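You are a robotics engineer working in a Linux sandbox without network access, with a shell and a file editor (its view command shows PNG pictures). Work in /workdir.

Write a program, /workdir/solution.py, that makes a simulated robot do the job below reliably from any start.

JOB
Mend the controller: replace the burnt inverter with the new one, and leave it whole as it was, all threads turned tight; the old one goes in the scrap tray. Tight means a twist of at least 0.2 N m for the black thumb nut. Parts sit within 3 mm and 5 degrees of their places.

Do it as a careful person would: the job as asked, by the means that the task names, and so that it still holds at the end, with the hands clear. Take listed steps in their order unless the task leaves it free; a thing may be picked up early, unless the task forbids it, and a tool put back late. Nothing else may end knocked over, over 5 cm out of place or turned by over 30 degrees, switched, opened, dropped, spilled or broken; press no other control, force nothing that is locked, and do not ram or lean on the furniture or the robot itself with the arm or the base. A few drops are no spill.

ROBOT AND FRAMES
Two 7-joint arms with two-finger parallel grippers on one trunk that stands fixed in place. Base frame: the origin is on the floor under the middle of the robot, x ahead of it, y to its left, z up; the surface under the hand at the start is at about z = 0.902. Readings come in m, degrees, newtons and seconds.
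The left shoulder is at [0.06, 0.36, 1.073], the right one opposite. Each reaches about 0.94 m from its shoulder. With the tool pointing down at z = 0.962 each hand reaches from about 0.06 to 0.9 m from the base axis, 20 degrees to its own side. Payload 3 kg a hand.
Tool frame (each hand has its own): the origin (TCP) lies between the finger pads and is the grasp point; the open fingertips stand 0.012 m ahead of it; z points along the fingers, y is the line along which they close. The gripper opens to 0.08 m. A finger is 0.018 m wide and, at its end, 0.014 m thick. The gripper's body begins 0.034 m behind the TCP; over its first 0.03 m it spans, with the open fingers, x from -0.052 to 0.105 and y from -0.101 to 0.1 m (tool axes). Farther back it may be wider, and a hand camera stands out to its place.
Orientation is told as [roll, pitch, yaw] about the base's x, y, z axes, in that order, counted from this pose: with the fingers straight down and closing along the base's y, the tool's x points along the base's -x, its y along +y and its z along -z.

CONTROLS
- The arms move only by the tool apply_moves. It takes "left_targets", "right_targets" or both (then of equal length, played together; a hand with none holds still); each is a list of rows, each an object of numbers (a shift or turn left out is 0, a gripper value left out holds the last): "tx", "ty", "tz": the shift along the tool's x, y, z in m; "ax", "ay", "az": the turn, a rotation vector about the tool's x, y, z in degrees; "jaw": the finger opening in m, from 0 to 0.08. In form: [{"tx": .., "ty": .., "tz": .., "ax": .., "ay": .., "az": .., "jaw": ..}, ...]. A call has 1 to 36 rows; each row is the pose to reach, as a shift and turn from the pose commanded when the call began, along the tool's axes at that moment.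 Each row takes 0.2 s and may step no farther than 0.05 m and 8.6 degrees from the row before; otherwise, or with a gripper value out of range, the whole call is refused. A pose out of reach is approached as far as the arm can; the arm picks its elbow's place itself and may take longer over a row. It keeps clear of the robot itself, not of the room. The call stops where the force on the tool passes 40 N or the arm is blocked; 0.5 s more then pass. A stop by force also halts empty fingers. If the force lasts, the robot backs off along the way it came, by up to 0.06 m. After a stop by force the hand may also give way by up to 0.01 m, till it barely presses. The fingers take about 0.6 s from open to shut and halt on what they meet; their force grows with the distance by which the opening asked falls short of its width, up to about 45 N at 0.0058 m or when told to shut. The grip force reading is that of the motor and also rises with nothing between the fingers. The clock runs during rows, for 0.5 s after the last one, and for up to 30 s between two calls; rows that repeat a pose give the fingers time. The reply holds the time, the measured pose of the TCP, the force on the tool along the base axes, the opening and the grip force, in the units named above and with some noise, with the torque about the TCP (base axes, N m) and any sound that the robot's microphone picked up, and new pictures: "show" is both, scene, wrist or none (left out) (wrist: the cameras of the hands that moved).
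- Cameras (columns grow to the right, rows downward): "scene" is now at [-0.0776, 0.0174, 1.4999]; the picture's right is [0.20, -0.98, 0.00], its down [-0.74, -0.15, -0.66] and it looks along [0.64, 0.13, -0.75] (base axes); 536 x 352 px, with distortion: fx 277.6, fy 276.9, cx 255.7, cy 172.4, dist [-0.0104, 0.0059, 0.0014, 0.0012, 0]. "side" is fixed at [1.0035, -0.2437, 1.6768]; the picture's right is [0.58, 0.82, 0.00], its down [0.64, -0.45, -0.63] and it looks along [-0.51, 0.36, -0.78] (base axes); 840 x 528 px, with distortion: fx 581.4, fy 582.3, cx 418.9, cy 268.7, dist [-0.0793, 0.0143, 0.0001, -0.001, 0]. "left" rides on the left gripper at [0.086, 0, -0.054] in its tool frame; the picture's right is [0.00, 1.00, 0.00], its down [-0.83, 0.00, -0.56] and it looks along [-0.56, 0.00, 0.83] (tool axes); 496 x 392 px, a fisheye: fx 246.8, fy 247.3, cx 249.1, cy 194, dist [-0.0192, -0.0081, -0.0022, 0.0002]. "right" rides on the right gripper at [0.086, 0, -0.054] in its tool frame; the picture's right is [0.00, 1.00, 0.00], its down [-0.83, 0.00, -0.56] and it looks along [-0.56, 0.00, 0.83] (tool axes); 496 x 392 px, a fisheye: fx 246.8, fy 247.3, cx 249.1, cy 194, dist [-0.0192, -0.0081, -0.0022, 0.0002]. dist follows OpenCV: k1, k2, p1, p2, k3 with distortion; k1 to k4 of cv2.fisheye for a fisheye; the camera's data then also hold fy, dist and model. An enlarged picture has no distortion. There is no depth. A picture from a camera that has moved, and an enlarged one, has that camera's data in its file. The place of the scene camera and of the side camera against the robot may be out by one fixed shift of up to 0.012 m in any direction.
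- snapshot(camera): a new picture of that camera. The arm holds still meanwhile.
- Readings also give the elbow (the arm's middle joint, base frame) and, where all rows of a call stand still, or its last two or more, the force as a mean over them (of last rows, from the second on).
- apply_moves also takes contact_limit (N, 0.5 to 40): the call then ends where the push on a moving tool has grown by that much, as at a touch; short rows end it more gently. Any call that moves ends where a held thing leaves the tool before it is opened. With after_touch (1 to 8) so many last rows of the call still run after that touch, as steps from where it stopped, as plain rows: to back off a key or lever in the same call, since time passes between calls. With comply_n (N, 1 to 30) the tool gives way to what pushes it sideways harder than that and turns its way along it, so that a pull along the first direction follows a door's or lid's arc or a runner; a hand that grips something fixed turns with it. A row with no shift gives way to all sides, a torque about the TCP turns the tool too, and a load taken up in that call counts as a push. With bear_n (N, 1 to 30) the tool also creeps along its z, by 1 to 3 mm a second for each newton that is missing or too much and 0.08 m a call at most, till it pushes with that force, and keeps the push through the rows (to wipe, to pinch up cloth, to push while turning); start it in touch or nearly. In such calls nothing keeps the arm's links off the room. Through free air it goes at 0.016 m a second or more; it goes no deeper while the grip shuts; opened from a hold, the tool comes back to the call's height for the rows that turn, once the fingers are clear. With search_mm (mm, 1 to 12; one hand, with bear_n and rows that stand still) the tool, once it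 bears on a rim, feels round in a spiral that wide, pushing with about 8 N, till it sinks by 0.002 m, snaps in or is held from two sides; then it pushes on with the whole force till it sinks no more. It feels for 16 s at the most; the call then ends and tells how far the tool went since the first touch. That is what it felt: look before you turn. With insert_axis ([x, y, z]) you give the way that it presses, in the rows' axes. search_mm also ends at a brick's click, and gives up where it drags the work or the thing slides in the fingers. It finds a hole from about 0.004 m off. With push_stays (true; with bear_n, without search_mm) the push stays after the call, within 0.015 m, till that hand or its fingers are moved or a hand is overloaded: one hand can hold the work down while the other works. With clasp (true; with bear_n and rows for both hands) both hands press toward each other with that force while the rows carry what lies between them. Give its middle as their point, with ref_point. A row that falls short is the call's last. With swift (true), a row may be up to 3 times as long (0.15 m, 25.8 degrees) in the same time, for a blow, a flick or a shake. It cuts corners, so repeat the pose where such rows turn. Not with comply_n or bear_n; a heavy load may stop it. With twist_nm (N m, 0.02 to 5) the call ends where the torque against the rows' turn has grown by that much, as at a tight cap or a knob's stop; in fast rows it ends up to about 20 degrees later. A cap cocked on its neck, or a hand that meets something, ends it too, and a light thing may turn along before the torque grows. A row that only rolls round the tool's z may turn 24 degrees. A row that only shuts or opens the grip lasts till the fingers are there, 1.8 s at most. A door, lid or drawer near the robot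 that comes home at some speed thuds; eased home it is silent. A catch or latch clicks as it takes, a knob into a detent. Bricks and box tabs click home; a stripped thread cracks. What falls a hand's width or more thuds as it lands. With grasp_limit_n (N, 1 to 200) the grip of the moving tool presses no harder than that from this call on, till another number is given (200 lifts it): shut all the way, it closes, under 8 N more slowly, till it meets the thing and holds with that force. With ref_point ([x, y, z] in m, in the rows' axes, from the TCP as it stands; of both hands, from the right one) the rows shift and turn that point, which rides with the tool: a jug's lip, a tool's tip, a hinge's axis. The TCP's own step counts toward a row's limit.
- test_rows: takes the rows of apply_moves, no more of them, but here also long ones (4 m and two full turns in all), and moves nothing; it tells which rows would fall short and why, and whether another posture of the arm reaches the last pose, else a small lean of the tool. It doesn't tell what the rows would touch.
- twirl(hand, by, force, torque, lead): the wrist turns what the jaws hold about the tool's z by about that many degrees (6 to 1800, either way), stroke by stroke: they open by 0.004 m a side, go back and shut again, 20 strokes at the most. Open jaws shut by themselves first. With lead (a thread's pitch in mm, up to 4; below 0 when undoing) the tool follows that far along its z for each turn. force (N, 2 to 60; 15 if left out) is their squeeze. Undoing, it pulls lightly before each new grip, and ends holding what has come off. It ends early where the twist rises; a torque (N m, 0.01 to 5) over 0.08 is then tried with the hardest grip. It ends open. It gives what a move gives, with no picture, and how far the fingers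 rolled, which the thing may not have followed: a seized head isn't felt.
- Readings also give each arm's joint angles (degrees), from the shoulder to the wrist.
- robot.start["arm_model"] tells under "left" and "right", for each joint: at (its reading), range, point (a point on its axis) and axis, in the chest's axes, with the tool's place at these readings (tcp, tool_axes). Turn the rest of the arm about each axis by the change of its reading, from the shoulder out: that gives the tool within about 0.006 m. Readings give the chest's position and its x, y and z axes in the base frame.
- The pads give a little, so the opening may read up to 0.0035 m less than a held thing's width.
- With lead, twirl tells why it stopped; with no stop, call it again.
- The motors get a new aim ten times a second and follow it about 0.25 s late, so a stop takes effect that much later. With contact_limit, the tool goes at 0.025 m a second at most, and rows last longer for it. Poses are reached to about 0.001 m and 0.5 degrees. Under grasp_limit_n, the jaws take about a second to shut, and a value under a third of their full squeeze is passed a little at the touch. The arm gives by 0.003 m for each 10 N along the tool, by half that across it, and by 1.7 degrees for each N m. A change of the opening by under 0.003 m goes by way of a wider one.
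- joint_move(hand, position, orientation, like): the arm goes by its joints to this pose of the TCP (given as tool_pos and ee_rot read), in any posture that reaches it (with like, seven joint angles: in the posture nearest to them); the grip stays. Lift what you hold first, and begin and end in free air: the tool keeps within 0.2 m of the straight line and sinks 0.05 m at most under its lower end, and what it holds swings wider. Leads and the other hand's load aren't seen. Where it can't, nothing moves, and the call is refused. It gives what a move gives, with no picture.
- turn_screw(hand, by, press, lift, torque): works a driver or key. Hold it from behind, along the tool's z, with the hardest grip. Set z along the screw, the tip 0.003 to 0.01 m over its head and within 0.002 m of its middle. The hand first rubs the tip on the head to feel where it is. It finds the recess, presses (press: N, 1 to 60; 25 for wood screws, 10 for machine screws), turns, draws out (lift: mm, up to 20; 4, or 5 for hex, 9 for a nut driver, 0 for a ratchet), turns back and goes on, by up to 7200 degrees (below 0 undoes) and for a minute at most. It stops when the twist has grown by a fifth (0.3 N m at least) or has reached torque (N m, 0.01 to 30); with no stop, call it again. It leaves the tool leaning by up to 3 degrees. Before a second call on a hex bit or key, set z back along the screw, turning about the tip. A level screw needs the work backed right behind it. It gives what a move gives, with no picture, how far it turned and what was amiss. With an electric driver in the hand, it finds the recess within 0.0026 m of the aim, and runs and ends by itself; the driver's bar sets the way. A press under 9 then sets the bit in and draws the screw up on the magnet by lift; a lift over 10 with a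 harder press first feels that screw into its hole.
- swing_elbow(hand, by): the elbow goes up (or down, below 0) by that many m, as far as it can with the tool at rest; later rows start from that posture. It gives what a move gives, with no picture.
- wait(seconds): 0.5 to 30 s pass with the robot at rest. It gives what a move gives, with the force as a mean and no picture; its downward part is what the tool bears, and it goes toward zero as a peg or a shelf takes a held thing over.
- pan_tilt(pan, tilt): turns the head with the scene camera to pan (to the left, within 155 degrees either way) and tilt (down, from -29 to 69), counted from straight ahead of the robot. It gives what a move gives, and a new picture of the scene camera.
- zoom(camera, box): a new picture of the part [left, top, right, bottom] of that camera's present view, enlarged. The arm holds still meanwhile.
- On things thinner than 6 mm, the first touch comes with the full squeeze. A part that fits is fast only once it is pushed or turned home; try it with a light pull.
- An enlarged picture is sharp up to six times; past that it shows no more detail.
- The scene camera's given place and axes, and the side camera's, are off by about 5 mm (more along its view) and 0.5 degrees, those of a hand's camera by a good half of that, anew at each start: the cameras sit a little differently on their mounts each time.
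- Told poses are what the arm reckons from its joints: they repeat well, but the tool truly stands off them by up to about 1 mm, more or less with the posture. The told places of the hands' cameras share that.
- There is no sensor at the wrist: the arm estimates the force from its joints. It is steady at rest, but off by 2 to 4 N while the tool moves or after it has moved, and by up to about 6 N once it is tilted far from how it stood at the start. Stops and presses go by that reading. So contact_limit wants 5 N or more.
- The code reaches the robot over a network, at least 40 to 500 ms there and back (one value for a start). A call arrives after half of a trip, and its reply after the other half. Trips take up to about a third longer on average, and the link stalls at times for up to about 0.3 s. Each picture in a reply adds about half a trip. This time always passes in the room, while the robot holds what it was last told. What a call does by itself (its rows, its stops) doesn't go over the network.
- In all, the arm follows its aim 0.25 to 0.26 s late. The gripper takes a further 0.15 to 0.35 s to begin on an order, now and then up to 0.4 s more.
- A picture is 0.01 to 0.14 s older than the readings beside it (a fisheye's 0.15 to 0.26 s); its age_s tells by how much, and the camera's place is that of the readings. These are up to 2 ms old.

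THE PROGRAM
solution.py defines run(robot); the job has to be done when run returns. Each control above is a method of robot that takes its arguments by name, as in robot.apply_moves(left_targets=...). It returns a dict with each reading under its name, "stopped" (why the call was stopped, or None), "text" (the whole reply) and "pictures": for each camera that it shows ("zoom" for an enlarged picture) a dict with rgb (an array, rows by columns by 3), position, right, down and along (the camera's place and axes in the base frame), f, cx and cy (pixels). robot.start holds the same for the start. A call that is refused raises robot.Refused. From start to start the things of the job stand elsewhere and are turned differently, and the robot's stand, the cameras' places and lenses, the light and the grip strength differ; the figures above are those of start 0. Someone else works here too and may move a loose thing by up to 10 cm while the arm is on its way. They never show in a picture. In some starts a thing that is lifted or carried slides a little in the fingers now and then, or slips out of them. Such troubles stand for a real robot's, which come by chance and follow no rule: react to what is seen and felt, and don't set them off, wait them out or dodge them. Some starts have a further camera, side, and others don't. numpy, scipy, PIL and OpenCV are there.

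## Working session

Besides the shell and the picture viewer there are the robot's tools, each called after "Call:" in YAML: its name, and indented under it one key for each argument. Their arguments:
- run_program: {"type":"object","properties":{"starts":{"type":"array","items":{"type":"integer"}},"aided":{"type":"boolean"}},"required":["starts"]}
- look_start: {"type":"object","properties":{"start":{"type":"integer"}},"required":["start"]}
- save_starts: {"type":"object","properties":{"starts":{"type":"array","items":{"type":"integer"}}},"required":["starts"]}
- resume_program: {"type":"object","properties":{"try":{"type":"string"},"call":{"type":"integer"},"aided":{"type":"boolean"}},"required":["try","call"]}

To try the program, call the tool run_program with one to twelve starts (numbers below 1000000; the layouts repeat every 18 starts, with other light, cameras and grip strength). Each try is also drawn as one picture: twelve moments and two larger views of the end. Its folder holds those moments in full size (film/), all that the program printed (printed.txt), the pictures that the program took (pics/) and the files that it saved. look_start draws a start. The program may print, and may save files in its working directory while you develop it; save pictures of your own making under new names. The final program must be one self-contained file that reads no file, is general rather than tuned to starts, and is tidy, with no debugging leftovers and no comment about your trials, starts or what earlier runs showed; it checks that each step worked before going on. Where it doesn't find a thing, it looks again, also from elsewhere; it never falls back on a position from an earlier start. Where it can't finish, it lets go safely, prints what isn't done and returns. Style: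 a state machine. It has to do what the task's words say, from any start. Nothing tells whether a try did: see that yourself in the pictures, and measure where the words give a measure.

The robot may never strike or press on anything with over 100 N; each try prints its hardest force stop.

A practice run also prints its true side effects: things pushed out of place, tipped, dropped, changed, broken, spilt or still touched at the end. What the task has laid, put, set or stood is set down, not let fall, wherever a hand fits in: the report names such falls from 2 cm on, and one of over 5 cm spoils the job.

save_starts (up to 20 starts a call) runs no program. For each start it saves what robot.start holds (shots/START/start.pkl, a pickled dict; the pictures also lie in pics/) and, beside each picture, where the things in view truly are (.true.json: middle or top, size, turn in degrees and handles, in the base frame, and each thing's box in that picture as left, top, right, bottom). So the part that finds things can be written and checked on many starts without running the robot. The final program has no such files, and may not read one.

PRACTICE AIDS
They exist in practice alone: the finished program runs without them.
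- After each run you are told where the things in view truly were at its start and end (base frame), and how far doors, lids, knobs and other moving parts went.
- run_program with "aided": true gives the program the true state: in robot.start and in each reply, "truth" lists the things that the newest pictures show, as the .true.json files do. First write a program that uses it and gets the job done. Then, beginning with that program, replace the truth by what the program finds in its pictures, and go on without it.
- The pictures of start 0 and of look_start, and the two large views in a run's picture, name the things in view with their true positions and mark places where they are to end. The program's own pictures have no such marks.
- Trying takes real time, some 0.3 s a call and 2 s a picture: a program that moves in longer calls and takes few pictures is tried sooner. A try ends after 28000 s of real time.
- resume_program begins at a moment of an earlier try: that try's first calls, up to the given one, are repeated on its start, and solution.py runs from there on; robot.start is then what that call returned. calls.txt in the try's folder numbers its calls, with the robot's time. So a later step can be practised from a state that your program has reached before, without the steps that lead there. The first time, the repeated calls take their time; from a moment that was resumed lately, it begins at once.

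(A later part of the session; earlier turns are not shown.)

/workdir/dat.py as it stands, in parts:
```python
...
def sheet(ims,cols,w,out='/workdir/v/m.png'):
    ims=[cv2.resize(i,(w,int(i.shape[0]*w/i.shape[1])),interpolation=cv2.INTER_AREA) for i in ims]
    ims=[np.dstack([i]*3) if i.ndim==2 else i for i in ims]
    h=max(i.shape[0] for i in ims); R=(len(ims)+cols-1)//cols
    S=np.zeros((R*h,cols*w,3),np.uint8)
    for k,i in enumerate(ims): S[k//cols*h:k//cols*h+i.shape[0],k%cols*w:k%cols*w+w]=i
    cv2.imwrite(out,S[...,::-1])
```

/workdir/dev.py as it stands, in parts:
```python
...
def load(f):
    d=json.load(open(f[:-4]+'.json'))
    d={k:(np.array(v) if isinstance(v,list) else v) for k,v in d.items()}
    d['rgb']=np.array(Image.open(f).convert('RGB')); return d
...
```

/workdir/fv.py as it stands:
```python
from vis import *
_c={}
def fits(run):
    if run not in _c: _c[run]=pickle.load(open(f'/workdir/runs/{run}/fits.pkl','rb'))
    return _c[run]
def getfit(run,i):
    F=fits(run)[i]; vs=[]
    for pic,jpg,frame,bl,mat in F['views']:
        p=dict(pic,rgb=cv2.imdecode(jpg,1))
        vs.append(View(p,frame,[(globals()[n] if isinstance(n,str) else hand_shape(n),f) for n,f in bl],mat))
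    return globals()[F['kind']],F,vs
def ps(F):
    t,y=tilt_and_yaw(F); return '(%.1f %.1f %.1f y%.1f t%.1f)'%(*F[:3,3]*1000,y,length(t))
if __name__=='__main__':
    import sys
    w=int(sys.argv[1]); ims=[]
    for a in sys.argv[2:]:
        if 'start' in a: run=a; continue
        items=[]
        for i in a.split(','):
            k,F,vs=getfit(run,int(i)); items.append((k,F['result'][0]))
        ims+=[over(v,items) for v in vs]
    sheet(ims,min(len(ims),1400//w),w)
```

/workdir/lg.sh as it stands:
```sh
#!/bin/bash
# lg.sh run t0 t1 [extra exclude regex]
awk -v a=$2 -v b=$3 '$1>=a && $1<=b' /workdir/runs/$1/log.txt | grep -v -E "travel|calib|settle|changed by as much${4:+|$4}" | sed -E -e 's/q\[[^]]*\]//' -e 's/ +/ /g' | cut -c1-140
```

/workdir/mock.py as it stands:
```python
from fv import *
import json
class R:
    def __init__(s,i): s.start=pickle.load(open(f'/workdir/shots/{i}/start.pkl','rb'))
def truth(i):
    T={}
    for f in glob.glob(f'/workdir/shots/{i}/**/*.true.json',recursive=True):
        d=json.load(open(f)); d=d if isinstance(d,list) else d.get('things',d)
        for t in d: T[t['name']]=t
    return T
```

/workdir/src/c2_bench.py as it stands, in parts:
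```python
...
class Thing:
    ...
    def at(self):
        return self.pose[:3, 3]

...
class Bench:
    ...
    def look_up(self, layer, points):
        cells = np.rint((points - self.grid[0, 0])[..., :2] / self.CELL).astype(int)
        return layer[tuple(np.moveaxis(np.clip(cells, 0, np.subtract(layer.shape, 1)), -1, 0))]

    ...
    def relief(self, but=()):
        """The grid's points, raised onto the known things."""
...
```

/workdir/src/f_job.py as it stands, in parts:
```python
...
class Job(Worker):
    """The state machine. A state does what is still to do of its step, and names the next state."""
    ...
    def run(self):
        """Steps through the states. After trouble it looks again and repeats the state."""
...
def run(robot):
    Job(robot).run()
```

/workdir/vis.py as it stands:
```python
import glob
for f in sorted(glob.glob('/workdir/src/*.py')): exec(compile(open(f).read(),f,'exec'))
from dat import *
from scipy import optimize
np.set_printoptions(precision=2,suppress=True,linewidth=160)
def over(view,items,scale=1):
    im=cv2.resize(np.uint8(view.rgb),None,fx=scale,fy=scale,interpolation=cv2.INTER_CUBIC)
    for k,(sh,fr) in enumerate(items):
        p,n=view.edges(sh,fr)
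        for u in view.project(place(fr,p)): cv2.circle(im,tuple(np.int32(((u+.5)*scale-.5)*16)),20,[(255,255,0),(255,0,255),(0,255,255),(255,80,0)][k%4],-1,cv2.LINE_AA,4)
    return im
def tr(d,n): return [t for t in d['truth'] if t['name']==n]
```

Call:
run_program:
  starts: [0,2,5,7,13,17]
  aided: true

```text
start 0: the program ran to its end; ended at 931 s after 486 calls; force stops 0; side effects: none; picture: runs/020_start0/film.png
truly, at the start (base frame, m): motor controller base middle [0.6, 0.05, 0.95], turned -98.0 degrees; inverter middle [0.696, 0.091, 0.923], turned -119.0 degrees; blue controller cover middle [0.6, 0.05, 0.953], turned -98.0 degrees; black thumb nut middle [0.608, 0.11, 0.987], turned -98.0 degrees; black thumb nut middle [0.592, -0.009, 0.987], turned -98.0 degrees; scrap top [0.707, -0.143, 0.906], turned 160.0 degrees; spares holder middle [0.7, 0.19, 0.909], turned -90.0 degrees; scrap tray middle [0.707, -0.143, 0.919], turned 160.0 degrees; parts scale middle [0.698, -0.45, 0.911], turned -90.0 degrees; parts scale tare button middle [0.612, -0.505, 0.921], slid to -0.0 (shut 0.0, open 0.002); safety goggles middle [0.898, 0.15, 0.939], turned -70.0 degrees
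truly, at the end (base frame, m): motor controller base middle [0.598, 0.051, 0.95], turned -98.0 degrees; inverter middle [0.596, 0.031, 0.949], turned -98.0 degrees; blue controller cover middle [0.599, 0.051, 0.953], turned -98.0 degrees; black thumb nut middle [0.607, 0.111, 0.987], turned 38.0 degrees; black thumb nut middle [0.59, -0.008, 0.987], turned 9.0 degrees; burnt inverter middle [0.707, -0.142, 0.927], turned -90.0 degrees; scrap top [0.707, -0.143, 0.906], turned 160.0 degrees; parts scale tare button middle [0.612, -0.505, 0.921], slid to -0.0 (shut 0.0, open 0.002); parts scale middle [0.698, -0.45, 0.911], turned -90.0 degrees; spares holder middle [0.7, 0.19, 0.909], turned -90.0 degrees; scrap tray middle [0.707, -0.143, 0.919], turned 160.0 degrees
truly, parts that move: parts scale tare button slides from 0 (shut) to 2 (open) mm: -0 at the start, -0 to -0 on the way, -0 at the end; left rework bench drawer slides from 0 (shut) to 415 (open) mm: 0 at the start, 0 to 0 on the way, 0 at the end
The controller is mended.

start 2: the program ran to its end; ended at 994 s after 499 calls; force stops 0; side effects: none; picture: runs/020_start2/film.png
truly, at the start (base frame, m): motor controller base middle [0.643, 0.003, 0.95], turned -79.0 degrees; inverter middle [0.822, -0.002, 0.923], turned -25.0 degrees; blue controller cover middle [0.643, 0.003, 0.953], turned -79.0 degrees; black thumb nut middle [0.631, 0.062, 0.987], turned -79.0 degrees; black thumb nut middle [0.654, -0.056, 0.987], turned -79.0 degrees; scrap top [0.71, -0.215, 0.906], turned -90.0 degrees; spares holder middle [0.7, 0.19, 0.909], turned -90.0 degrees; scrap tray middle [0.71, -0.215, 0.919], turned -90.0 degrees; parts scale tare button middle [0.612, -0.505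, 0.921], slid to -0.0 (shut 0.0, open 0.002); safety goggles middle [0.898, 0.15, 0.939], turned -70.0 degrees; parts scale middle [0.698, -0.45, 0.911], turned -90.0 degrees
truly, at the end (base frame, m): motor controller base middle [0.641, 0.003, 0.95], turned -80.0 degrees; inverter middle [0.645, -0.017, 0.949], turned -80.0 degrees; blue controller cover middle [0.641, 0.003, 0.953], turned -80.0 degrees; black thumb nut middle [0.63, 0.062, 0.987], turned 83.0 degrees; black thumb nut middle [0.651, -0.056, 0.987], turned 28.0 degrees; burnt inverter middle [0.71, -0.194, 0.927], turned -90.0 degrees; scrap top [0.71, -0.215, 0.906], turned -90.0 degrees; parts scale tare button middle [0.612, -0.505, 0.921], slid to -0.0 (shut 0.0, open 0.002); parts scale middle [0.698, -0.45, 0.911], turned -90.0 degrees; scrap tray middle [0.71, -0.215, 0.919], turned -90.0 degrees; spares holder middle [0.7, 0.19, 0.909], turned -90.0 degrees
truly, parts that move: parts scale tare button slides from 0 (shut) to 2 (open) mm: -0 at the start, -0 to -0 on the way, -0 at the end; left rework bench drawer slides from 0 (shut) to 415 (open) mm: 0 at the start, 0 to 0 on the way, 0 at the end
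The controller is mended.

start 5: the program ran to its end; ended at 974 s after 471 calls; force stops 0; side effects: none; picture: runs/020_start5/film.png
truly, at the start (base frame, m): motor controller base middle [0.631, 0.109, 0.95], turned -37.0 degrees; inverter middle [0.731, 0.315, 0.923], turned 115.0 degrees; blue controller cover middle [0.631, 0.109, 0.953], turned -37.0 degrees; black thumb nut middle [0.583, 0.146, 0.987], turned -37.0 degrees; black thumb nut middle [0.678, 0.073, 0.987], turned -37.0 degrees; scrap top [0.653, -0.068, 0.906], turned 8.0 degrees; spares holder middle [0.7, 0.24, 0.909], turned -90.0 degrees; scrap tray middle [0.653, -0.068, 0.919], turned 8.0 degrees
truly, at the end (base frame, m): motor controller base middle [0.632, 0.11, 0.95], turned -39.0 degrees; inverter middle [0.648, 0.098, 0.949], turned -40.0 degrees; blue controller cover middle [0.632, 0.111, 0.953], turned -39.0 degrees; black thumb nut middle [0.585, 0.148, 0.987], turned 95.0 degrees; black thumb nut middle [0.678, 0.072, 0.987], turned -84.0 degrees; burnt inverter middle [0.653, -0.067, 0.927], turned -59.0 degrees; scrap top [0.653, -0.068, 0.906], turned 8.0 degrees; parts scale tare button middle [0.612, -0.455, 0.921], slid to -0.0 (shut 0.0, open 0.002); parts scale middle [0.698, -0.4, 0.911], turned -90.0 degrees; spares holder middle [0.7, 0.24, 0.909], turned -90.0 degrees
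truly, parts that move: parts scale tare button slides from 0 (shut) to 2 (open) mm: -0 at the start, -0 to -0 on the way, -0 at the end; left rework bench drawer slides from 0 (shut) to 415 (open) mm: 0 at the start, 0 to 0 on the way, 0 at the end
The controller is mended.

start 7: the program ran to its end; ended at 1378 s after 638 calls; force stops 0; side effects: none; picture: runs/020_start7/film.png
truly, at the start (base frame, m): motor controller base middle [0.756, 0.007, 0.95], turned -93.0 degrees; inverter middle [0.811, 0.153, 0.923], turned -34.0 degrees; blue controller cover middle [0.756, 0.007, 0.953], turned -93.0 degrees; black thumb nut middle [0.759, 0.067, 0.987], turned -93.0 degrees; black thumb nut middle [0.753, -0.053, 0.987], turned -93.0 degrees; scrap top [0.8, -0.193, 0.906], turned 8.0 degrees; spares holder middle [0.75, 0.14, 0.909], turned -90.0 degrees; scrap tray middle [0.8, -0.193, 0.919], turned 8.0 degrees; parts scale middle [0.748, -0.5, 0.911], turned -90.0 degrees; parts scale tare button middle [0.662, -0.555, 0.921], slid to -0.0 (shut 0.0, open 0.002); safety goggles middle [0.948, 0.1, 0.939], turned -70.0 degrees
truly, at the end (base frame, m): motor controller base middle [0.747, 0.009, 0.95], turned -104.0 degrees; inverter middle [0.752, 0.029, 0.949], turned -104.0 degrees; inverter middle [0.743, -0.01, 0.949], turned -104.0 degrees; blue controller cover middle [0.747, 0.009, 0.953], turned -104.0 degrees; black thumb nut middle [0.761, 0.067, 0.987], turned 9.0 degrees; black thumb nut middle [0.733, -0.049, 0.987], turned 30.0 degrees; burnt inverter middle [0.781, -0.196, 0.927], turned -150.0 degrees; scrap top [0.8, -0.193, 0.906], turned 8.0 degrees; parts scale tare button middle [0.662, -0.555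, 0.921], slid to -0.0 (shut 0.0, open 0.002); parts scale middle [0.748, -0.5, 0.911], turned -90.0 degrees
truly, parts that move: parts scale tare button slides from 0 (shut) to 2 (open) mm: -0 at the start, -0 to -0 on the way, -0 at the end; left rework bench drawer slides from 0 (shut) to 415 (open) mm: 0 at the start, 0 to 0 on the way, 0 at the end
plug the new inverter in: the new inverter is not seen in the fingers as it should be
plug the new inverter in: the new inverter cannot be gripped as it must be
The controller is mended.

start 13: the program ran to its end; ended at 1215 s after 553 calls; force stops 0; side effects: none; picture: runs/020_start13/film.png
truly, at the start (base frame, m): motor controller base middle [0.737, 0.063, 0.95], turned -56.0 degrees; inverter middle [0.801, 0.325, 0.923], turned -18.0 degrees; blue controller cover middle [0.737, 0.063, 0.953], turned -56.0 degrees; black thumb nut middle [0.703, 0.113, 0.987], turned -56.0 degrees; black thumb nut middle [0.77, 0.014, 0.987], turned -56.0 degrees; scrap top [0.81, -0.165, 0.906], turned -90.0 degrees; parts scale tare button middle [0.712, -0.455, 0.921], slid to -0.0 (shut 0.0, open 0.002); scrap tray middle [0.81, -0.165, 0.919], turned -90.0 degrees; parts scale middle [0.798, -0.4, 0.911], turned -90.0 degrees
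truly, at the end (base frame, m): motor controller base middle [0.733, 0.064, 0.95], turned -56.0 degrees; inverter middle [0.745, 0.048, 0.949], turned -57.0 degrees; blue controller cover middle [0.733, 0.064, 0.953], turned -56.0 degrees; black thumb nut middle [0.7, 0.114, 0.987], turned 77.0 degrees; black thumb nut middle [0.767, 0.014, 0.987], turned 110.0 degrees; burnt inverter middle [0.81, -0.185, 0.927], turned -120.0 degrees; scrap top [0.81, -0.165, 0.906], turned -90.0 degrees; parts scale tare button middle [0.712, -0.455, 0.921], slid to -0.0 (shut 0.0, open 0.002); parts scale middle [0.798, -0.4, 0.911], turned -90.0 degrees
truly, parts that move: parts scale tare button slides from 0 (shut) to 2 (open) mm: -0 at the start, -0 to -0 on the way, -0 at the end; left rework bench drawer slides from 0 (shut) to 415 (open) mm: 0 at the start, 0 to 0 on the way, 0 at the end
take the cover off: the cover cannot be gripped as it must be
The controller is mended.

start 17: the program ran to its end; ended at 1123 s after 546 calls; force stops 0; side effects: none; picture: runs/020_start17/film.png
truly, at the start (base frame, m): motor controller base middle [0.652, 0.008, 0.95], turned -49.0 degrees; inverter middle [0.632, 0.197, 0.91], turned -46.0 degrees; blue controller cover middle [0.652, 0.008, 0.953], turned -49.0 degrees; black thumb nut middle [0.612, 0.053, 0.987], turned -49.0 degrees; black thumb nut middle [0.691, -0.037, 0.987], turned -49.0 degrees; scrap top [0.71, -0.215, 0.906], turned -90.0 degrees; scrap tray middle [0.71, -0.215, 0.919], turned -90.0 degrees; spares holder middle [0.7, 0.19, 0.909], turned -90.0 degrees; parts scale middle [0.698, -0.45, 0.911], turned -90.0 degrees; parts scale tare button middle [0.612, -0.505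, 0.921], slid to -0.0 (shut 0.0, open 0.002); safety goggles middle [0.898, 0.15, 0.939], turned -70.0 degrees; left rework bench drawer middle [0.696, -0.071, 0.778], slid to 0.0 (shut 0.0, open 0.415); pliers middle [0.942, -0.105, 0.91], turned -60.0 degrees
truly, at the end (base frame, m): motor controller base middle [0.652, 0.007, 0.95], turned -51.0 degrees; inverter middle [0.639, 0.023, 0.949], turned -51.0 degrees; inverter middle [0.664, -0.008, 0.949], turned -51.0 degrees; blue controller cover middle [0.652, 0.008, 0.953], turned -51.0 degrees; black thumb nut middle [0.614, 0.054, 0.987], turned -34.0 degrees; black thumb nut middle [0.69, -0.039, 0.987], turned -6.0 degrees; burnt inverter middle [0.71, -0.195, 0.927], turned -60.0 degrees; scrap top [0.71, -0.215, 0.906], turned -90.0 degrees; parts scale tare button middle [0.612, -0.505, 0.921], slid to -0.0 (shut 0.0, open 0.002); parts scale middle [0.698, -0.45, 0.911], turned -90.0 degrees; scrap tray middle [0.71, -0.215, 0.919], turned -90.0 degrees; spares holder middle [0.7, 0.19, 0.909], turned -90.0 degrees
truly, parts that move: parts scale tare button slides from 0 (shut) to 2 (open) mm: -0 at the start, -0 to -0 on the way, -0 at the end; left rework bench drawer slides from 0 (shut) to 415 (open) mm: 0 at the start, 0 to 0 on the way, 0 at the end
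plug the new inverter in: the new inverter cannot be gripped as it must be
The controller is mended.
```

```bash
cd /workdir; cp -r src src_020; for s in 0 2 5 7 13 17; do echo == $s; grep -E "tighten True|free|scorch" runs/020_start$s/log.txt | sed -E 's/ +/ /g' | cut -d' ' -f3- | tr '\n' ' ' | sed 's/tighten/\n/g'; echo; done
```

```text
== 0
free True free True scorch 0.20 scorch 1.00 
 True 21 23.5/13/0.13/79/-97 23.5/12/0.20/73/-97 23.2/12/0.27/67/-97 23.2/12/0.34/61/-97 23.5/13/0.45/55/-97 23.5/11/0.39/50/-97 23.5/11/0.78/44/-97 23.8/13/0.52/39/-97 24.5/14/0.45/39/-97 
 True 34 23.5/16/-0.06/51/-97 23.5/14/0.12/44/-97 23.2/14/0.14/38/-97 23.2/15/-0.07/32/-97 23.2/14/0.18/26/-97 23.5/15/0.31/21/-97 23.5/16/0.50/15/-97 23.5/15/0.44/10/-97 24.3/14/0.42/10/-97 
== 2
free True free True scorch 0.20 scorch 1.00 
 True 12 23.6/13/-0.04/123/-79 23.6/14/0.01/118/-79 23.6/12/0.11/112/-79 23.2/13/0.38/107/-79 23.2/12/0.49/101/-79 23.6/14/0.64/95/-79 23.6/16/0.57/89/-79 23.6/14/0.81/84/-79 24.3/15/0.67/84/-79 
 True 30 23.6/14/0.08/66/-79 23.6/13/0.21/59/-79 23.6/14/0.26/53/-79 23.6/14/0.44/47/-79 23.6/14/0.54/41/-79 23.6/13/0.68/36/-79 23.6/12/0.56/31/-79 24.3/12/0.61/29/-79 24.7/12/0.49/29/-79 
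== 5
free True free True scorch 0.20 scorch 1.00 
 True 5 23.9/12/0.07/106/-38 23.4/12/0.61/106/-38 23.4/11/0.89/102/-38 23.6/11/0.62/96/-38 24.4/12/0.56/96/-38 
 True 32 24.8/10/0.43/-57/-39 24.3/11/0.40/-57/-39 23.5/9/0.11/-57/-39 23.4/12/0.54/-61/-39 23.4/12/0.41/-66/-39 23.4/11/0.72/-72/-39 23.4/12/0.68/-78/-39 23.5/11/0.69/-83/-39 24.4/12/0.58/-83/-39 
== 7
free True free True scorch 0.20 scorch 1.00 True 32 24.0/11/0.13/50/-94 23.6/12/0.13/47/-94 23.6/13/0.23/41/-94 23.6/10/0.26/35/-94 23.6/9/0.48/29/-94 23.6/8/0.56/23/-94 24.0/10/0.46/19/-95 24.0/9/0.66/15/-99 24.4/10/0.55/10/-102 True 30 24.0/12/0.06/66/-103 23.6/12/0.14/65/-103 23.2/11/0.31/59/-103 23.2/10/0.42/53/-103 23.2/13/0.53/47/-103 23.2/11/0.68/42/-103 23.6/12/0.63/36/-103 23.6/12/0.56/31/-103 24.8/10/0.55/31/-103 
== 13
free True free True scorch 0.20 scorch 1.00 
 True 3 23.5/14/-0.02/76/-57 23.5/14/0.67/76/-57 24.4/11/0.63/76/-57 True 32 23.5/11/0.11/153/-58 23.5/11/0.09/146/-58 23.5/12/0.15/140/-58 23.5/10/0.38/133/-58 23.5/10/0.42/127/-58 23.5/11/0.59/120/-59 23.5/10/0.59/114/-59 23.7/10/0.69/108/-59 24.4/12/0.58/108/-59 
== 17
free True free True scorch 0.20 scorch 1.00 
 True 3 23.6/16/0.42/-32/-49 24.0/14/0.53/-32/-49 24.8/15/0.36/-33/-49 True 14 25.0/14/0.52/16/-51 24.9/11/0.40/15/-51 24.4/12/0.25/15/-51 23.6/11/0.20/15/-51 23.4/13/0.55/12/-51 23.4/12/0.69/7/-51 23.4/14/0.85/1/-51 23.6/10/0.80/-5/-51 24.3/11/0.72/-5/-51 
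```

```bash
cd /workdir && grep -h "tighten False" runs/020_*/log.txt | sed -E 's/ +/ /g' | cut -d' ' -f5- | tr '\n' '|'; echo; grep -h ">>" runs/020_*/log.txt | sed -E 's/^ *[0-9.]+ +//' | cut -c1-110 | sort | uniq -c; grep -h elbow runs/020_start5/log.txt | head -3; grep -c elbow runs/020_*/log.txt | tr '\n' ' '; grep -n '## \|STATE' runs/020_start7/log.txt | tr '\n' '|'
```

```text
36 23.2/15/0.00/159/-97 23.2/15/-0.17/153/-97|36 23.5/14/0.80/81/-56 23.7/14/0.72/76/-56|36 23.6/17/0.69/-31/-49 24.1/16/0.44/-32/-49|24.6/12/0.13/57/-51 24.6/15/0.08/51/-51|36 23.6/17/0.09/145/-79 23.6/18/0.06/138/-79|36 23.4/12/0.51/111/-38 23.4/12/0.69/106/-38|23.2/13/-0.07/-151/-103 23.2/11/0.01/-157/-103|
      6 >> heard: pop
      6 >> heard: snap
 960.9   elbow left [0.2721, 0.3111, 1.3161] [3.3, 28.3, 26.4, 89.3, -12.9, 65.7, -129.1]
runs/020_start0/log.txt:3 runs/020_start13/log.txt:1 runs/020_start17/log.txt:2 runs/020_start2/log.txt:2 runs/020_start5/log.txt:1 runs/020_start7/log.txt:5 1:   0.0 STATE find the things cpu 0|15:  20.2 STATE bring the controller within reach cpu 9|16:  20.2 STATE take the nuts off cpu 10|100: 334.9 STATE take the cover off cpu 17|119: 381.4 STATE pull the burnt inverter cpu 20|146: 463.5 STATE put the burnt inverter in the scrap tray cpu 25|164: 499.5 STATE plug the new inverter in cpu 30|183: 545.8 ## plug the new inverter in: the new inverter is not seen in the fingers as it should be|216: 595.8 STATE plug the new inverter in cpu 44|268: 742.7 ## plug the new inverter in: the new inverter cannot be gripped as it must be|289: 766.3 STATE plug the new inverter in cpu 73|323: 857.7 STATE put the cover on cpu 82|361: 929.9 STATE do the nuts up tight cpu 90|474:1368.7 STATE put the controller back cpu 103|476:1377.3 ## The controller is mended.|
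```

```bash
cd /workdir; ./lg.sh 020_start7 499 858 'TRAY|HOLDER|NUT|COVER|n6 v1|let_go' | sed -E 's/ F\[.*\]//' | head -75
```

```text
 499.5 fit#31 BURNT n7 v2 (781.2 -196.9 927.7 y29.9 t0.1) like 0.56 err [ 0.22 -0.86 0.67] yaw -150.0 tilt 0
 499.5 fit#32 BURNT n1 v2 (781.2 -196.9 927.7 y29.9 t0.1) like 0.56 err [ 0.22 -0.86 0.67] yaw -150.0 tilt 0
 499.5 STATE plug the new inverter in cpu 30
 511.5 fit#33 MODULE n7 v1 (811.2 152.0 922.8 y146.1 t0.0) like 0.61 err [ 0.17 -1. -0.15] yaw -34.0 tilt 0
 511.5 fit#34 MODULE n1 v1 (811.2 152.0 922.8 y146.1 t0.0) like 0.61 err [ 0.17 -1. -0.15] yaw -34.0 tilt 0
 511.5 label same True
 520.9 lower l (808.3 154.0 940.8 y-33.8 t29.9) w54.4
 527.4 seize l (807.2 153.9 940.8 y-34.4 t30.3) w37.6
 536.1 fit#35 BASE n7 v1 (754.9 4.4 900.2 y86.4 t0.0) like 0.62 err [-1.1 -1.61 -1.78] yaw -94.0 tilt 0
 539.0 load [ 5.59 -0.09 18.53] (754.0 -15.8 1032.0 y86.3 t2.2) err [-1. -1.81 -0.96] yaw -93.0 tilt 1
 545.8 lower l (753.5 -10.8 979.5 y-93.4 t31.9) w37.6
 545.8 ## plug the new inverter in: the new inverter is not seen in the fingers as it should be
 552.1 load [ 5.74 -0.24 18.54] (650.1 29.5 1031.8 y120.0 t1.0) err [-0.9 -1.52 -1.18] yaw -60.0 tilt 2
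 558.6 lower l (648.2 34.1 949.2 y-60.3 t31.1) w37.6
 562.0 touch True l (647.5 34.0 940.9 y-60.3 t31.1) w37.6 dz 3.0
 570.0 fit#39 MODULE n7 v1 (650.2 29.8 922.7 y120.4 t0.3) like 0.60 err [-0.77 -1.15 -0.28] yaw -60.0 tilt 0
 570.0 fit#40 MODULE n1 v1 (650.3 29.8 922.7 y120.5 t0.6) like 0.62 err [-0.73 -1.24 -0.27] yaw -60.0 tilt 0
 570.0 label same True
 595.8 fit#41 BASE n7 v2 (756.4 4.9 901.2 y86.5 t0.0) like 0.50 err [ 0.41 -1.12 -0.77] yaw -94.0 tilt 0
 595.8 fit#44 MODULE n7 v2 (651.0 28.8 922.6 y121.0 t0.3) like 0.51 err [ 0. -2.16 -0.39] yaw -60.0 tilt 0
 595.8 fit#45 MODULE n1 v2 (651.0 28.8 922.6 y121.0 t0.3) like 0.51 err [ 0. -2.16 -0.39] yaw -60.0 tilt 0
 595.8 STATE plug the new inverter in cpu 44
 622.8 fit#52 MODULE n7 v2 (651.0 31.0 922.1 y119.8 t0.3) like 0.53 err [-0.04 0.01 -0.89] yaw -60.0 tilt 0
 622.8 fit#53 MODULE n1 v2 (651.1 30.8 922.1 y120.0 t0.8) like 0.53 err [ 0.08 -0.16 -0.91] yaw -60.0 tilt 0
 622.8 label same True
 636.0 fit#54 MODULE n7 v2 (650.5 29.4 922.3 y120.3 t0.3) like 0.58 err [-0.46 -1.56 -0.69] yaw -60.0 tilt 0
 636.0 fit#55 MODULE n1 v2 (650.5 29.5 922.2 y120.3 t0.4) like 0.60 err [-0.46 -1.54 -0.77] yaw -60.0 tilt 0
 636.0 label same True
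 649.1 fit#56 MODULE n7 v2 (651.1 30.8 922.6 y120.1 t0.3) like 0.58 err [ 0.09 -0.19 -0.38] yaw -60.0 tilt 0
 649.1 fit#57 MODULE n1 v2 (651.2 30.5 922.9 y119.9 t0.8) like 0.56 err [ 0.23 -0.48 -0.14] yaw -60.0 tilt 0
 649.1 label same True
 662.2 fit#58 MODULE n7 v2 (650.5 29.2 922.0 y120.3 t0.3) like 0.57 err [-0.45 -1.76 -1. ] yaw -60.0 tilt 0
 662.2 fit#59 MODULE n1 v2 (650.6 29.2 921.8 y120.4 t0.2) like 0.58 err [-0.44 -1.81 -1.17] yaw -60.0 tilt 0
 662.2 label same True
 675.3 fit#60 MODULE n7 v2 (651.2 31.0 922.8 y120.3 t0.3) like 0.58 err [ 0.19 -0. -0.24] yaw -60.0 tilt 0
 675.3 fit#61 MODULE n1 v2 (651.3 30.9 922.7 y120.1 t0.6) like 0.59 err [ 0.27 -0.14 -0.34] yaw -60.0 tilt 0
 675.3 label same True
 688.5 fit#62 MODULE n7 v2 (650.7 29.4 922.0 y120.3 t0.3) like 0.56 err [-0.33 -1.64 -1.05] yaw -60.0 tilt 0
 688.5 fit#63 MODULE n1 v2 (650.6 29.4 921.9 y120.2 t0.3) like 0.58 err [-0.36 -1.58 -1.06] yaw -60.0 tilt 0
 688.5 label same True
 701.7 fit#64 MODULE n7 v2 (650.9 31.0 922.4 y120.1 t0.3) like 0.53 err [-0.05 -0. -0.6 ] yaw -60.0 tilt 0
 701.7 fit#65 MODULE n1 v2 (650.9 31.0 922.2 y120.1 t0.5) like 0.51 err [-0.06 -0.03 -0.81] yaw -60.0 tilt 0
 701.7 label same True
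 714.3 elbow left [0.261, 0.287, 1.3189] [11.8, 27.1, 21.8, 92.6, -0.3, 44.2, -29.7]
 716.2 fit#66 MODULE n7 v2 (650.6 29.3 921.9 y120.6 t0.3) like 0.57 err [-0.41 -1.68 -1.05] yaw -60.0 tilt 0
 716.2 fit#67 MODULE n1 v2 (650.6 29.3 921.9 y120.4 t0.3) like 0.57 err [-0.45 -1.67 -1.1 ] yaw -60.0 tilt 0
 716.2 label same True
 729.4 fit#68 MODULE n7 v2 (651.3 30.6 923.0 y120.1 t0.3) like 0.59 err [ 0.32 -0.36 -0.04] yaw -60.0 tilt 0
 729.4 fit#69 MODULE n1 v2 (651.3 30.6 923.0 y120.1 t0.3) like 0.59 err [ 0.32 -0.36 -0.04] yaw -60.0 tilt 0
 729.4 label same True
 742.7 fit#70 MODULE n7 v2 (650.4 29.5 922.3 y120.4 t0.3) like 0.61 err [-0.59 -1.48 -0.7 ] yaw -60.0 tilt 0
 742.7 fit#71 MODULE n1 v2 (650.4 29.5 922.3 y120.4 t0.3) like 0.61 err [-0.59 -1.48 -0.7 ] yaw -60.0 tilt 0
 742.7 label same True
 742.7 ## plug the new inverter in: the new inverter cannot be gripped as it must be
 766.3 fit#72 BASE n7 v2 (756.5 5.2 900.7 y86.5 t0.0) like 0.49 err [ 0.53 -0.77 -1.27] yaw -94.0 tilt 0
 766.3 fit#75 MODULE n7 v2 (650.8 29.2 922.1 y121.4 t0.3) like 0.49 err [-0.16 -1.79 -0.85] yaw -60.0 tilt 0
 766.3 fit#76 MODULE n1 v2 (650.8 28.8 922.1 y121.3 t0.9) like 0.49 err [-0.16 -2.16 -0.87] yaw -60.0 tilt 0
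 766.3 STATE plug the new inverter in cpu 73
 793.5 fit#83 MODULE n7 v2 (651.1 30.9 922.9 y120.0 t0.3) like 0.53 err [ 0.09 -0.11 -0.08] yaw -60.0 tilt 0
 793.5 fit#84 MODULE n1 v2 (651.2 30.7 923.0 y120.0 t0.7) like 0.54 err [ 0.16 -0.28 0.01] yaw -60.0 tilt 0
 793.5 label same True
 803.4 lower r (652.1 29.4 941.5 y120.1 t9.7) w55.2
 809.8 seize r (651.7 30.6 941.7 y120.0 t9.7) w37.2
 818.1 fit#85 BASE n7 v2 (756.8 6.4 901.3 y86.4 t0.0) like 0.66 err [ 0.8 0.37 -0.72] yaw -94.0 tilt 0
 822.1 load [ 2.74 0.08 18.37] (755.6 -14.3 1033.1 y86.2 t0.7) err [ 0.65 -0.3 0.13] yaw -93.0 tilt 1
 829.0 lower r (755.2 -13.5 981.0 y86.9 t9.4) w37.2
 829.0 load [ 2.74 0.08 18.37] (755.2 -13.2 962.4 y86.6 t0.1) err [ 0.23 -0.2 0.43] yaw -93.0 tilt 1
 835.7 >> heard: snap
 835.7 touch True r (756.4 -14.2 970.0 y86.5 t9.0) w37.2 dz 12.3
 837.2 load [ 2.68 0.1 18.18] (754.9 -13.7 965.0 y86.8 t0.3) err [ 0.88 -0.68 0.02] yaw -93.0 tilt 1
 847.1 touch False r (755.8 -12.6 968.0 y86.6 t8.9) w37.2 dz 10.5
 857.7 fit#89 MODULE n7 v2 (755.9 -12.3 949.4 y86.6 t0.0) like 0.50 err [ 0.91 -0.27 0.42] yaw -93.0 tilt 1
 857.7 fit#90 MODULE n1 v2 (756.0 -12.5 949.0 y86.5 t1.4) like 0.55 err [ 0.95 -0.48 0.04] yaw -93.0 tilt 1
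 857.7 fit#91 BASE n7 v2 (757.0 7.3 901.2 y86.6 t0.0) like 0.74 err [ 1.04 0.31 -0.76] yaw -93.0 tilt 0
 857.7 STATE put the cover on cpu 82
```

```bash
cd /workdir && grep -E "fit#3[67] " runs/020_start7/log.txt; python fv.py 560 020_start7 36 36,37; grep -n '## ' runs/020_start1[37]/log.txt;  ./lg.sh 020_start17 440 660 'TRAY|HOLDER|NUT|COVER|n6 v1|let_go|n1 v|BASE' | sed -E 's/ F\[.*\]//' | head -40
```

```text
 539.0    fit#36 MODULE n6 v1 (5.6 -0.1 18.5 y-179.5 t148.1) like 0.60 
 545.8    fit#37 MODULE n6 v1 (1.9 0.3 20.1 y178.9 t147.9) like 0.05 
runs/020_start13/log.txt:113: 385.8 ## take the cover off: the cover cannot be gripped as it must be
runs/020_start13/log.txt:397:1215.0 ## The controller is mended.
runs/020_start17/log.txt:164: 477.4 ## plug the new inverter in: the new inverter cannot be gripped as it must be
runs/020_start17/log.txt:382:1123.3 ## The controller is mended.
 444.7 STATE put the burnt inverter in the scrap tray cpu 28
 455.0 load [ 2.16 0.06 17.33] (709.8 -197.0 1035.0 y120.0 t0.7) err [-0.16 -0.97 -0.04] yaw -60.0 tilt 0
 461.3 lower r (710.5 -196.3 950.2 y120.1 t10.5) w37.4
 463.6 touch True r (710.9 -196.2 944.6 y120.0 t10.8) w37.4 dz 4.9
 477.4 fit#31 BURNT n7 v2 (710.1 -195.0 927.2 y119.7 t0.2) like 0.53 err [ 0.1 -0.02 0.17] yaw -60.0 tilt 0
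 477.4 STATE plug the new inverter in cpu 33
 477.4 ## plug the new inverter in: the new inverter cannot be gripped as it must be
 503.2 fit#36 MODULE n7 v2 (635.5 197.3 906.8 y125.7 t90.0) like 0.52 err [ 3.5 0.33 -3.22] yaw -46.0 tilt 90
 503.2 STATE plug the new inverter in cpu 43
 526.1 fit#44 MODULE n7 v2 (632.5 195.7 910.1 y125.8 t90.0) like 0.56 err [ 0.52 -1.26 0.11] yaw -46.0 tilt 90
 536.8 lower l (622.0 209.3 920.0 y-54.2 t30.1) w54.9
 542.7 seize l (622.9 209.5 920.5 y-54.0 t30.1) w37.4
 557.1 lower l (594.8 144.4 947.2 y60.1 t59.8) w37.4
 560.4 touch True l (594.7 144.3 938.9 y60.1 t59.8) w37.4 dz 2.9
 570.4 fit#47 MODULE n7 v2 (590.2 136.5 922.0 y-120.1 t0.2) like 0.62 err [ 0.24 0.49 -0.96] yaw 60.0 tilt 0
 570.4 label same True
 579.7 lower l (590.6 136.7 941.6 y59.7 t0.5) w55.4
 585.6 seize l (590.4 137.1 941.4 y59.7 t0.5) w37.4
 598.9 load [ 1.25 -0.01 19.76] (664.5 -8.7 1032.7 y130.7 t0.6) err [-0.45 -0.69 -0.27] yaw -49.0 tilt 0
 605.4 lower l (665.6 -11.0 981.0 y-48.9 t0.8) w37.2
 605.4 load [ 1.5 0.02 19.71] (664.8 -10.0 961.3 y131.3 t0.4) err [-0.17 -1.04 -0.73] yaw -49.0 tilt 1
 614.8 >> heard: snap
 614.8 touch False l (665.5 -9.9 968.4 y-49.2 t0.9) w37.2 dz 10.7
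 624.3 fit#52 MODULE n7 v2 (664.9 -9.0 947.8 y131.0 t0.0) like 0.60 err [-0.08 -0.96 -1.22] yaw -49.0 tilt 1
 624.3 STATE put the cover on cpu 53
 645.3 lower r (591.3 -210.1 949.8 y90.1 t0.2) w75.0
 651.2 seize r (590.1 -209.5 949.5 y90.0 t0.2) w57.8
```

View /workdir/v/m.png

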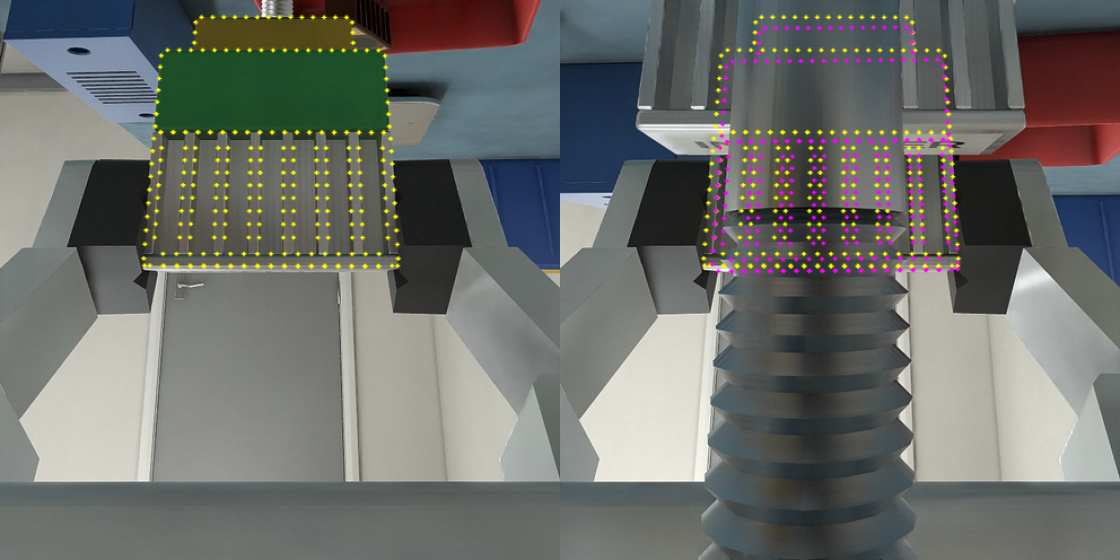

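```bash
cd /workdir && grep -E "fit#[0-5] " runs/020_start17/log.txt | sed -E 's/ +/ /g'; ./lg.sh 020_start13 0 70 'n1 v'; ./lg.sh 020_start13 340 470 'n1 v|NUT|TRAY|HOLDER|MODULE'; cat >> mock.py <<'E'
def restore(run,k):
    J=Job(R(int(run.split('start')[1])%18)); B=J.bench
    B.bare,B.top,B.clutter,ts=pickle.load(open(f'/workdir/runs/{run}/bench{k}.pkl','rb'))
    for t,s in zip(B.things,ts): t.seated,t.loose_pose,t.seat=s
    return J
def chartim(B):
    H=np.zeros(B.top.shape); np.maximum.at(H.ravel(),B.look_up(np.arange(H.size).reshape(H.shape),B.clutter),B.clutter[:,2]-.902)
    return cv2.resize(np.uint8(np.dstack([np.where(H>0,60+H*2200,0),B.bare*120,B.top*80+(B.relief()[...,2]-.902)*1700]))[::-1,::-1],None,fx=2,fy=2,interpolation=0)
E
python - <<'E'
from mock import *
sheet([chartim(restore(r,k).bench) for r,k in (('020_start17',6),('020_start13',3),('020_start13',4),('020_start5',4))],2,480)
E
```

```text
 18.5 fit#0 COVER n9 v2 (649.7 4.2 950.6 y130.8 t0.0) like 0.55 err [-2.28 -3.81 -2.39] yaw -49.0 tilt 0
 18.5 fit#1 MODULE n54 v2 (635.6 197.2 906.6 y125.8 t90.0) like 0.49 err [ 3.65 0.22 -3.4 ] yaw -46.0 tilt 90
 18.5 fit#2 MODULE n1 v2 (635.6 197.2 906.6 y125.8 t90.0) like 0.49 err [ 3.65 0.22 -3.4 ] yaw -46.0 tilt 90
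 18.5 fit#3 TRAY n9 v2 (703.1 -217.0 918.2 y89.4 t0.0) like 0.52 err [-6.91 -1.99 -0.81] yaw -90.0 tilt 0
 18.5 fit#4 HOLDER n9 v2 (698.5 187.6 907.5 y89.7 t0.0) like 0.60 err [-1.49 -2.37 -1.53] yaw -90.0 tilt 0
 43.8 fit#5 COVER n7 v2 (650.5 7.0 952.1 y131.0 t0.0) like 0.59 err [-1.47 -0.99 -0.86] yaw -49.0 tilt 0
 0.0 STATE find the things cpu 0
 20.2 fit#0 COVER n9 v2 (735.9 62.1 953.7 y124.5 t0.0) like 0.57 err [-1.08 -0.86 0.67] yaw -56.0 tilt 0
 20.2 fit#1 MODULE n54 v2 (800.2 322.7 921.0 y163.4 t0.0) like 0.46 err [-0.83 -2.31 -1.99] yaw -18.0 tilt 0
 20.2 fit#3 TRAY n9 v2 (809.0 -165.5 919.9 y90.0 t0.0) like 0.66 err [-1.02 -0.5 0.94] yaw -90.0 tilt 0
 20.2 fit#4 HOLDER n9 v2 (799.8 238.6 910.6 y90.2 t0.0) like 0.48 err [-0.24 -1.36 1.63] yaw -90.0 tilt 0
 20.2 STATE bring the controller within reach cpu 12
 46.8 fit#5 COVER n7 v2 (736.3 61.9 952.2 y124.2 t0.0) like 0.76 err [-0.72 -1.11 -0.81] yaw -56.0 tilt 0
 53.6 lower l (736.4 62.3 973.5 y-55.8 t14.0) w80.0 F[ 0. -0.5 -1.3]
 67.8 let_go l (697.7 66.0 1024.9 y-55.9 t14.1) w69.7 F[ 0.6 -1.8 -0.7]
 342.2 stroke l (731.9 12.5 1003.6 y34.4 t0.3) w23.7 F[ 0. -0.4 0.5]
 343.8 fit#18 COVER n7 v1 (699.6 62.6 952.6 y123.8 t0.0) like 0.70 err [-0.39 -0.41 -0.35] yaw -56.0 tilt 0
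 348.1 touch False l (731.6 12.6 1011.5 y33.8 t0.3) w23.3 F[ 0.2 -0.7 0. ] dz 0.0
 348.1 fit#19 COVER n7 v1 (699.4 62.6 952.6 y123.7 t0.0) like 0.71 err [-0.58 -0.44 -0.35] yaw -56.0 tilt 0
 348.1 free True
 350.6 seize l (731.6 12.6 1011.4 y33.8 t0.3) w23.3 F[ 0.1 -0.9 0.1]
 354.5 load [-0.02 0.12 8.68] (679.7 -90.0 1017.1 y22.5 t0.2) err [-0.27 -1.05 0.12] yaw 142.0 tilt 0
 360.8 lower l (680.8 -89.7 925.5 y37.3 t0.1) w23.3 F[ 0.9 -0.3 0.2]
 364.2 touch True l (680.1 -90.1 917.6 y37.7 t0.2) w23.3 F[-0.3 -0.7 -0.1] dz 3.9
 368.9 let_go l (679.7 -89.9 1023.2 y37.6 t0.2) w35.5 F[0.6 0. 1.1]
 373.2 STATE take the cover off cpu 23
 385.8 fit#23 COVER n7 v2 (699.1 64.3 952.0 y123.5 t0.0) like 0.76 err [-0.89 1.33 -0.99] yaw -56.0 tilt 0
 385.8 ## take the cover off: the cover cannot be gripped as it must be
 391.4 let_go r (698.5 63.1 1042.8 y123.8 t0.0) w80.0 F[-0.3 -1. -0.1]
 398.6 elbow left [0.002, 0.4019, 1.3921] [18.6, -26.3, -14.7, 122.3, -6.2, 83.4, -38.8]
 413.8 fit#24 COVER n7 v2 (698.9 62.1 953.3 y124.1 t0.0) like 0.56 err [-1.09 -0.87 0.35] yaw -56.0 tilt 0
 413.8 STATE take the cover off cpu 32
 435.9 fit#33 COVER n7 v2 (699.5 61.8 952.2 y123.6 t0.0) like 0.75 err [-0.46 -1.22 -0.78] yaw -56.0 tilt 0
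 444.0 lower l (700.1 61.9 972.9 y-56.6 t13.7) w75.0 F[ 1.2 -0.6 -1.3]
 450.3 seize l (699.1 62.1 973.3 y-56.2 t13.9) w57.8 F[-0.8 0.2 1.9]
 456.2 fit#34 COVER n6 v1 (4.3 0.2 20.1 y178.7 t166.2) like 0.63 
 456.2 load [ 4.34 0.22 20.14] (830.9 149.9 1039.2 y179.5 t0.3) err [ 0.9 -1.15 -0.79] yaw -1.0 tilt 0
 462.9 lower l (829.6 149.4 956.9 y0.1 t14.1) w57.8 F[-0.1 -1.1 -1.9]
 466.4 touch True l (829.1 149.4 949.2 y0.1 t13.8) w57.8 F[ 0.2 0. -1.2] dz 3.6
```

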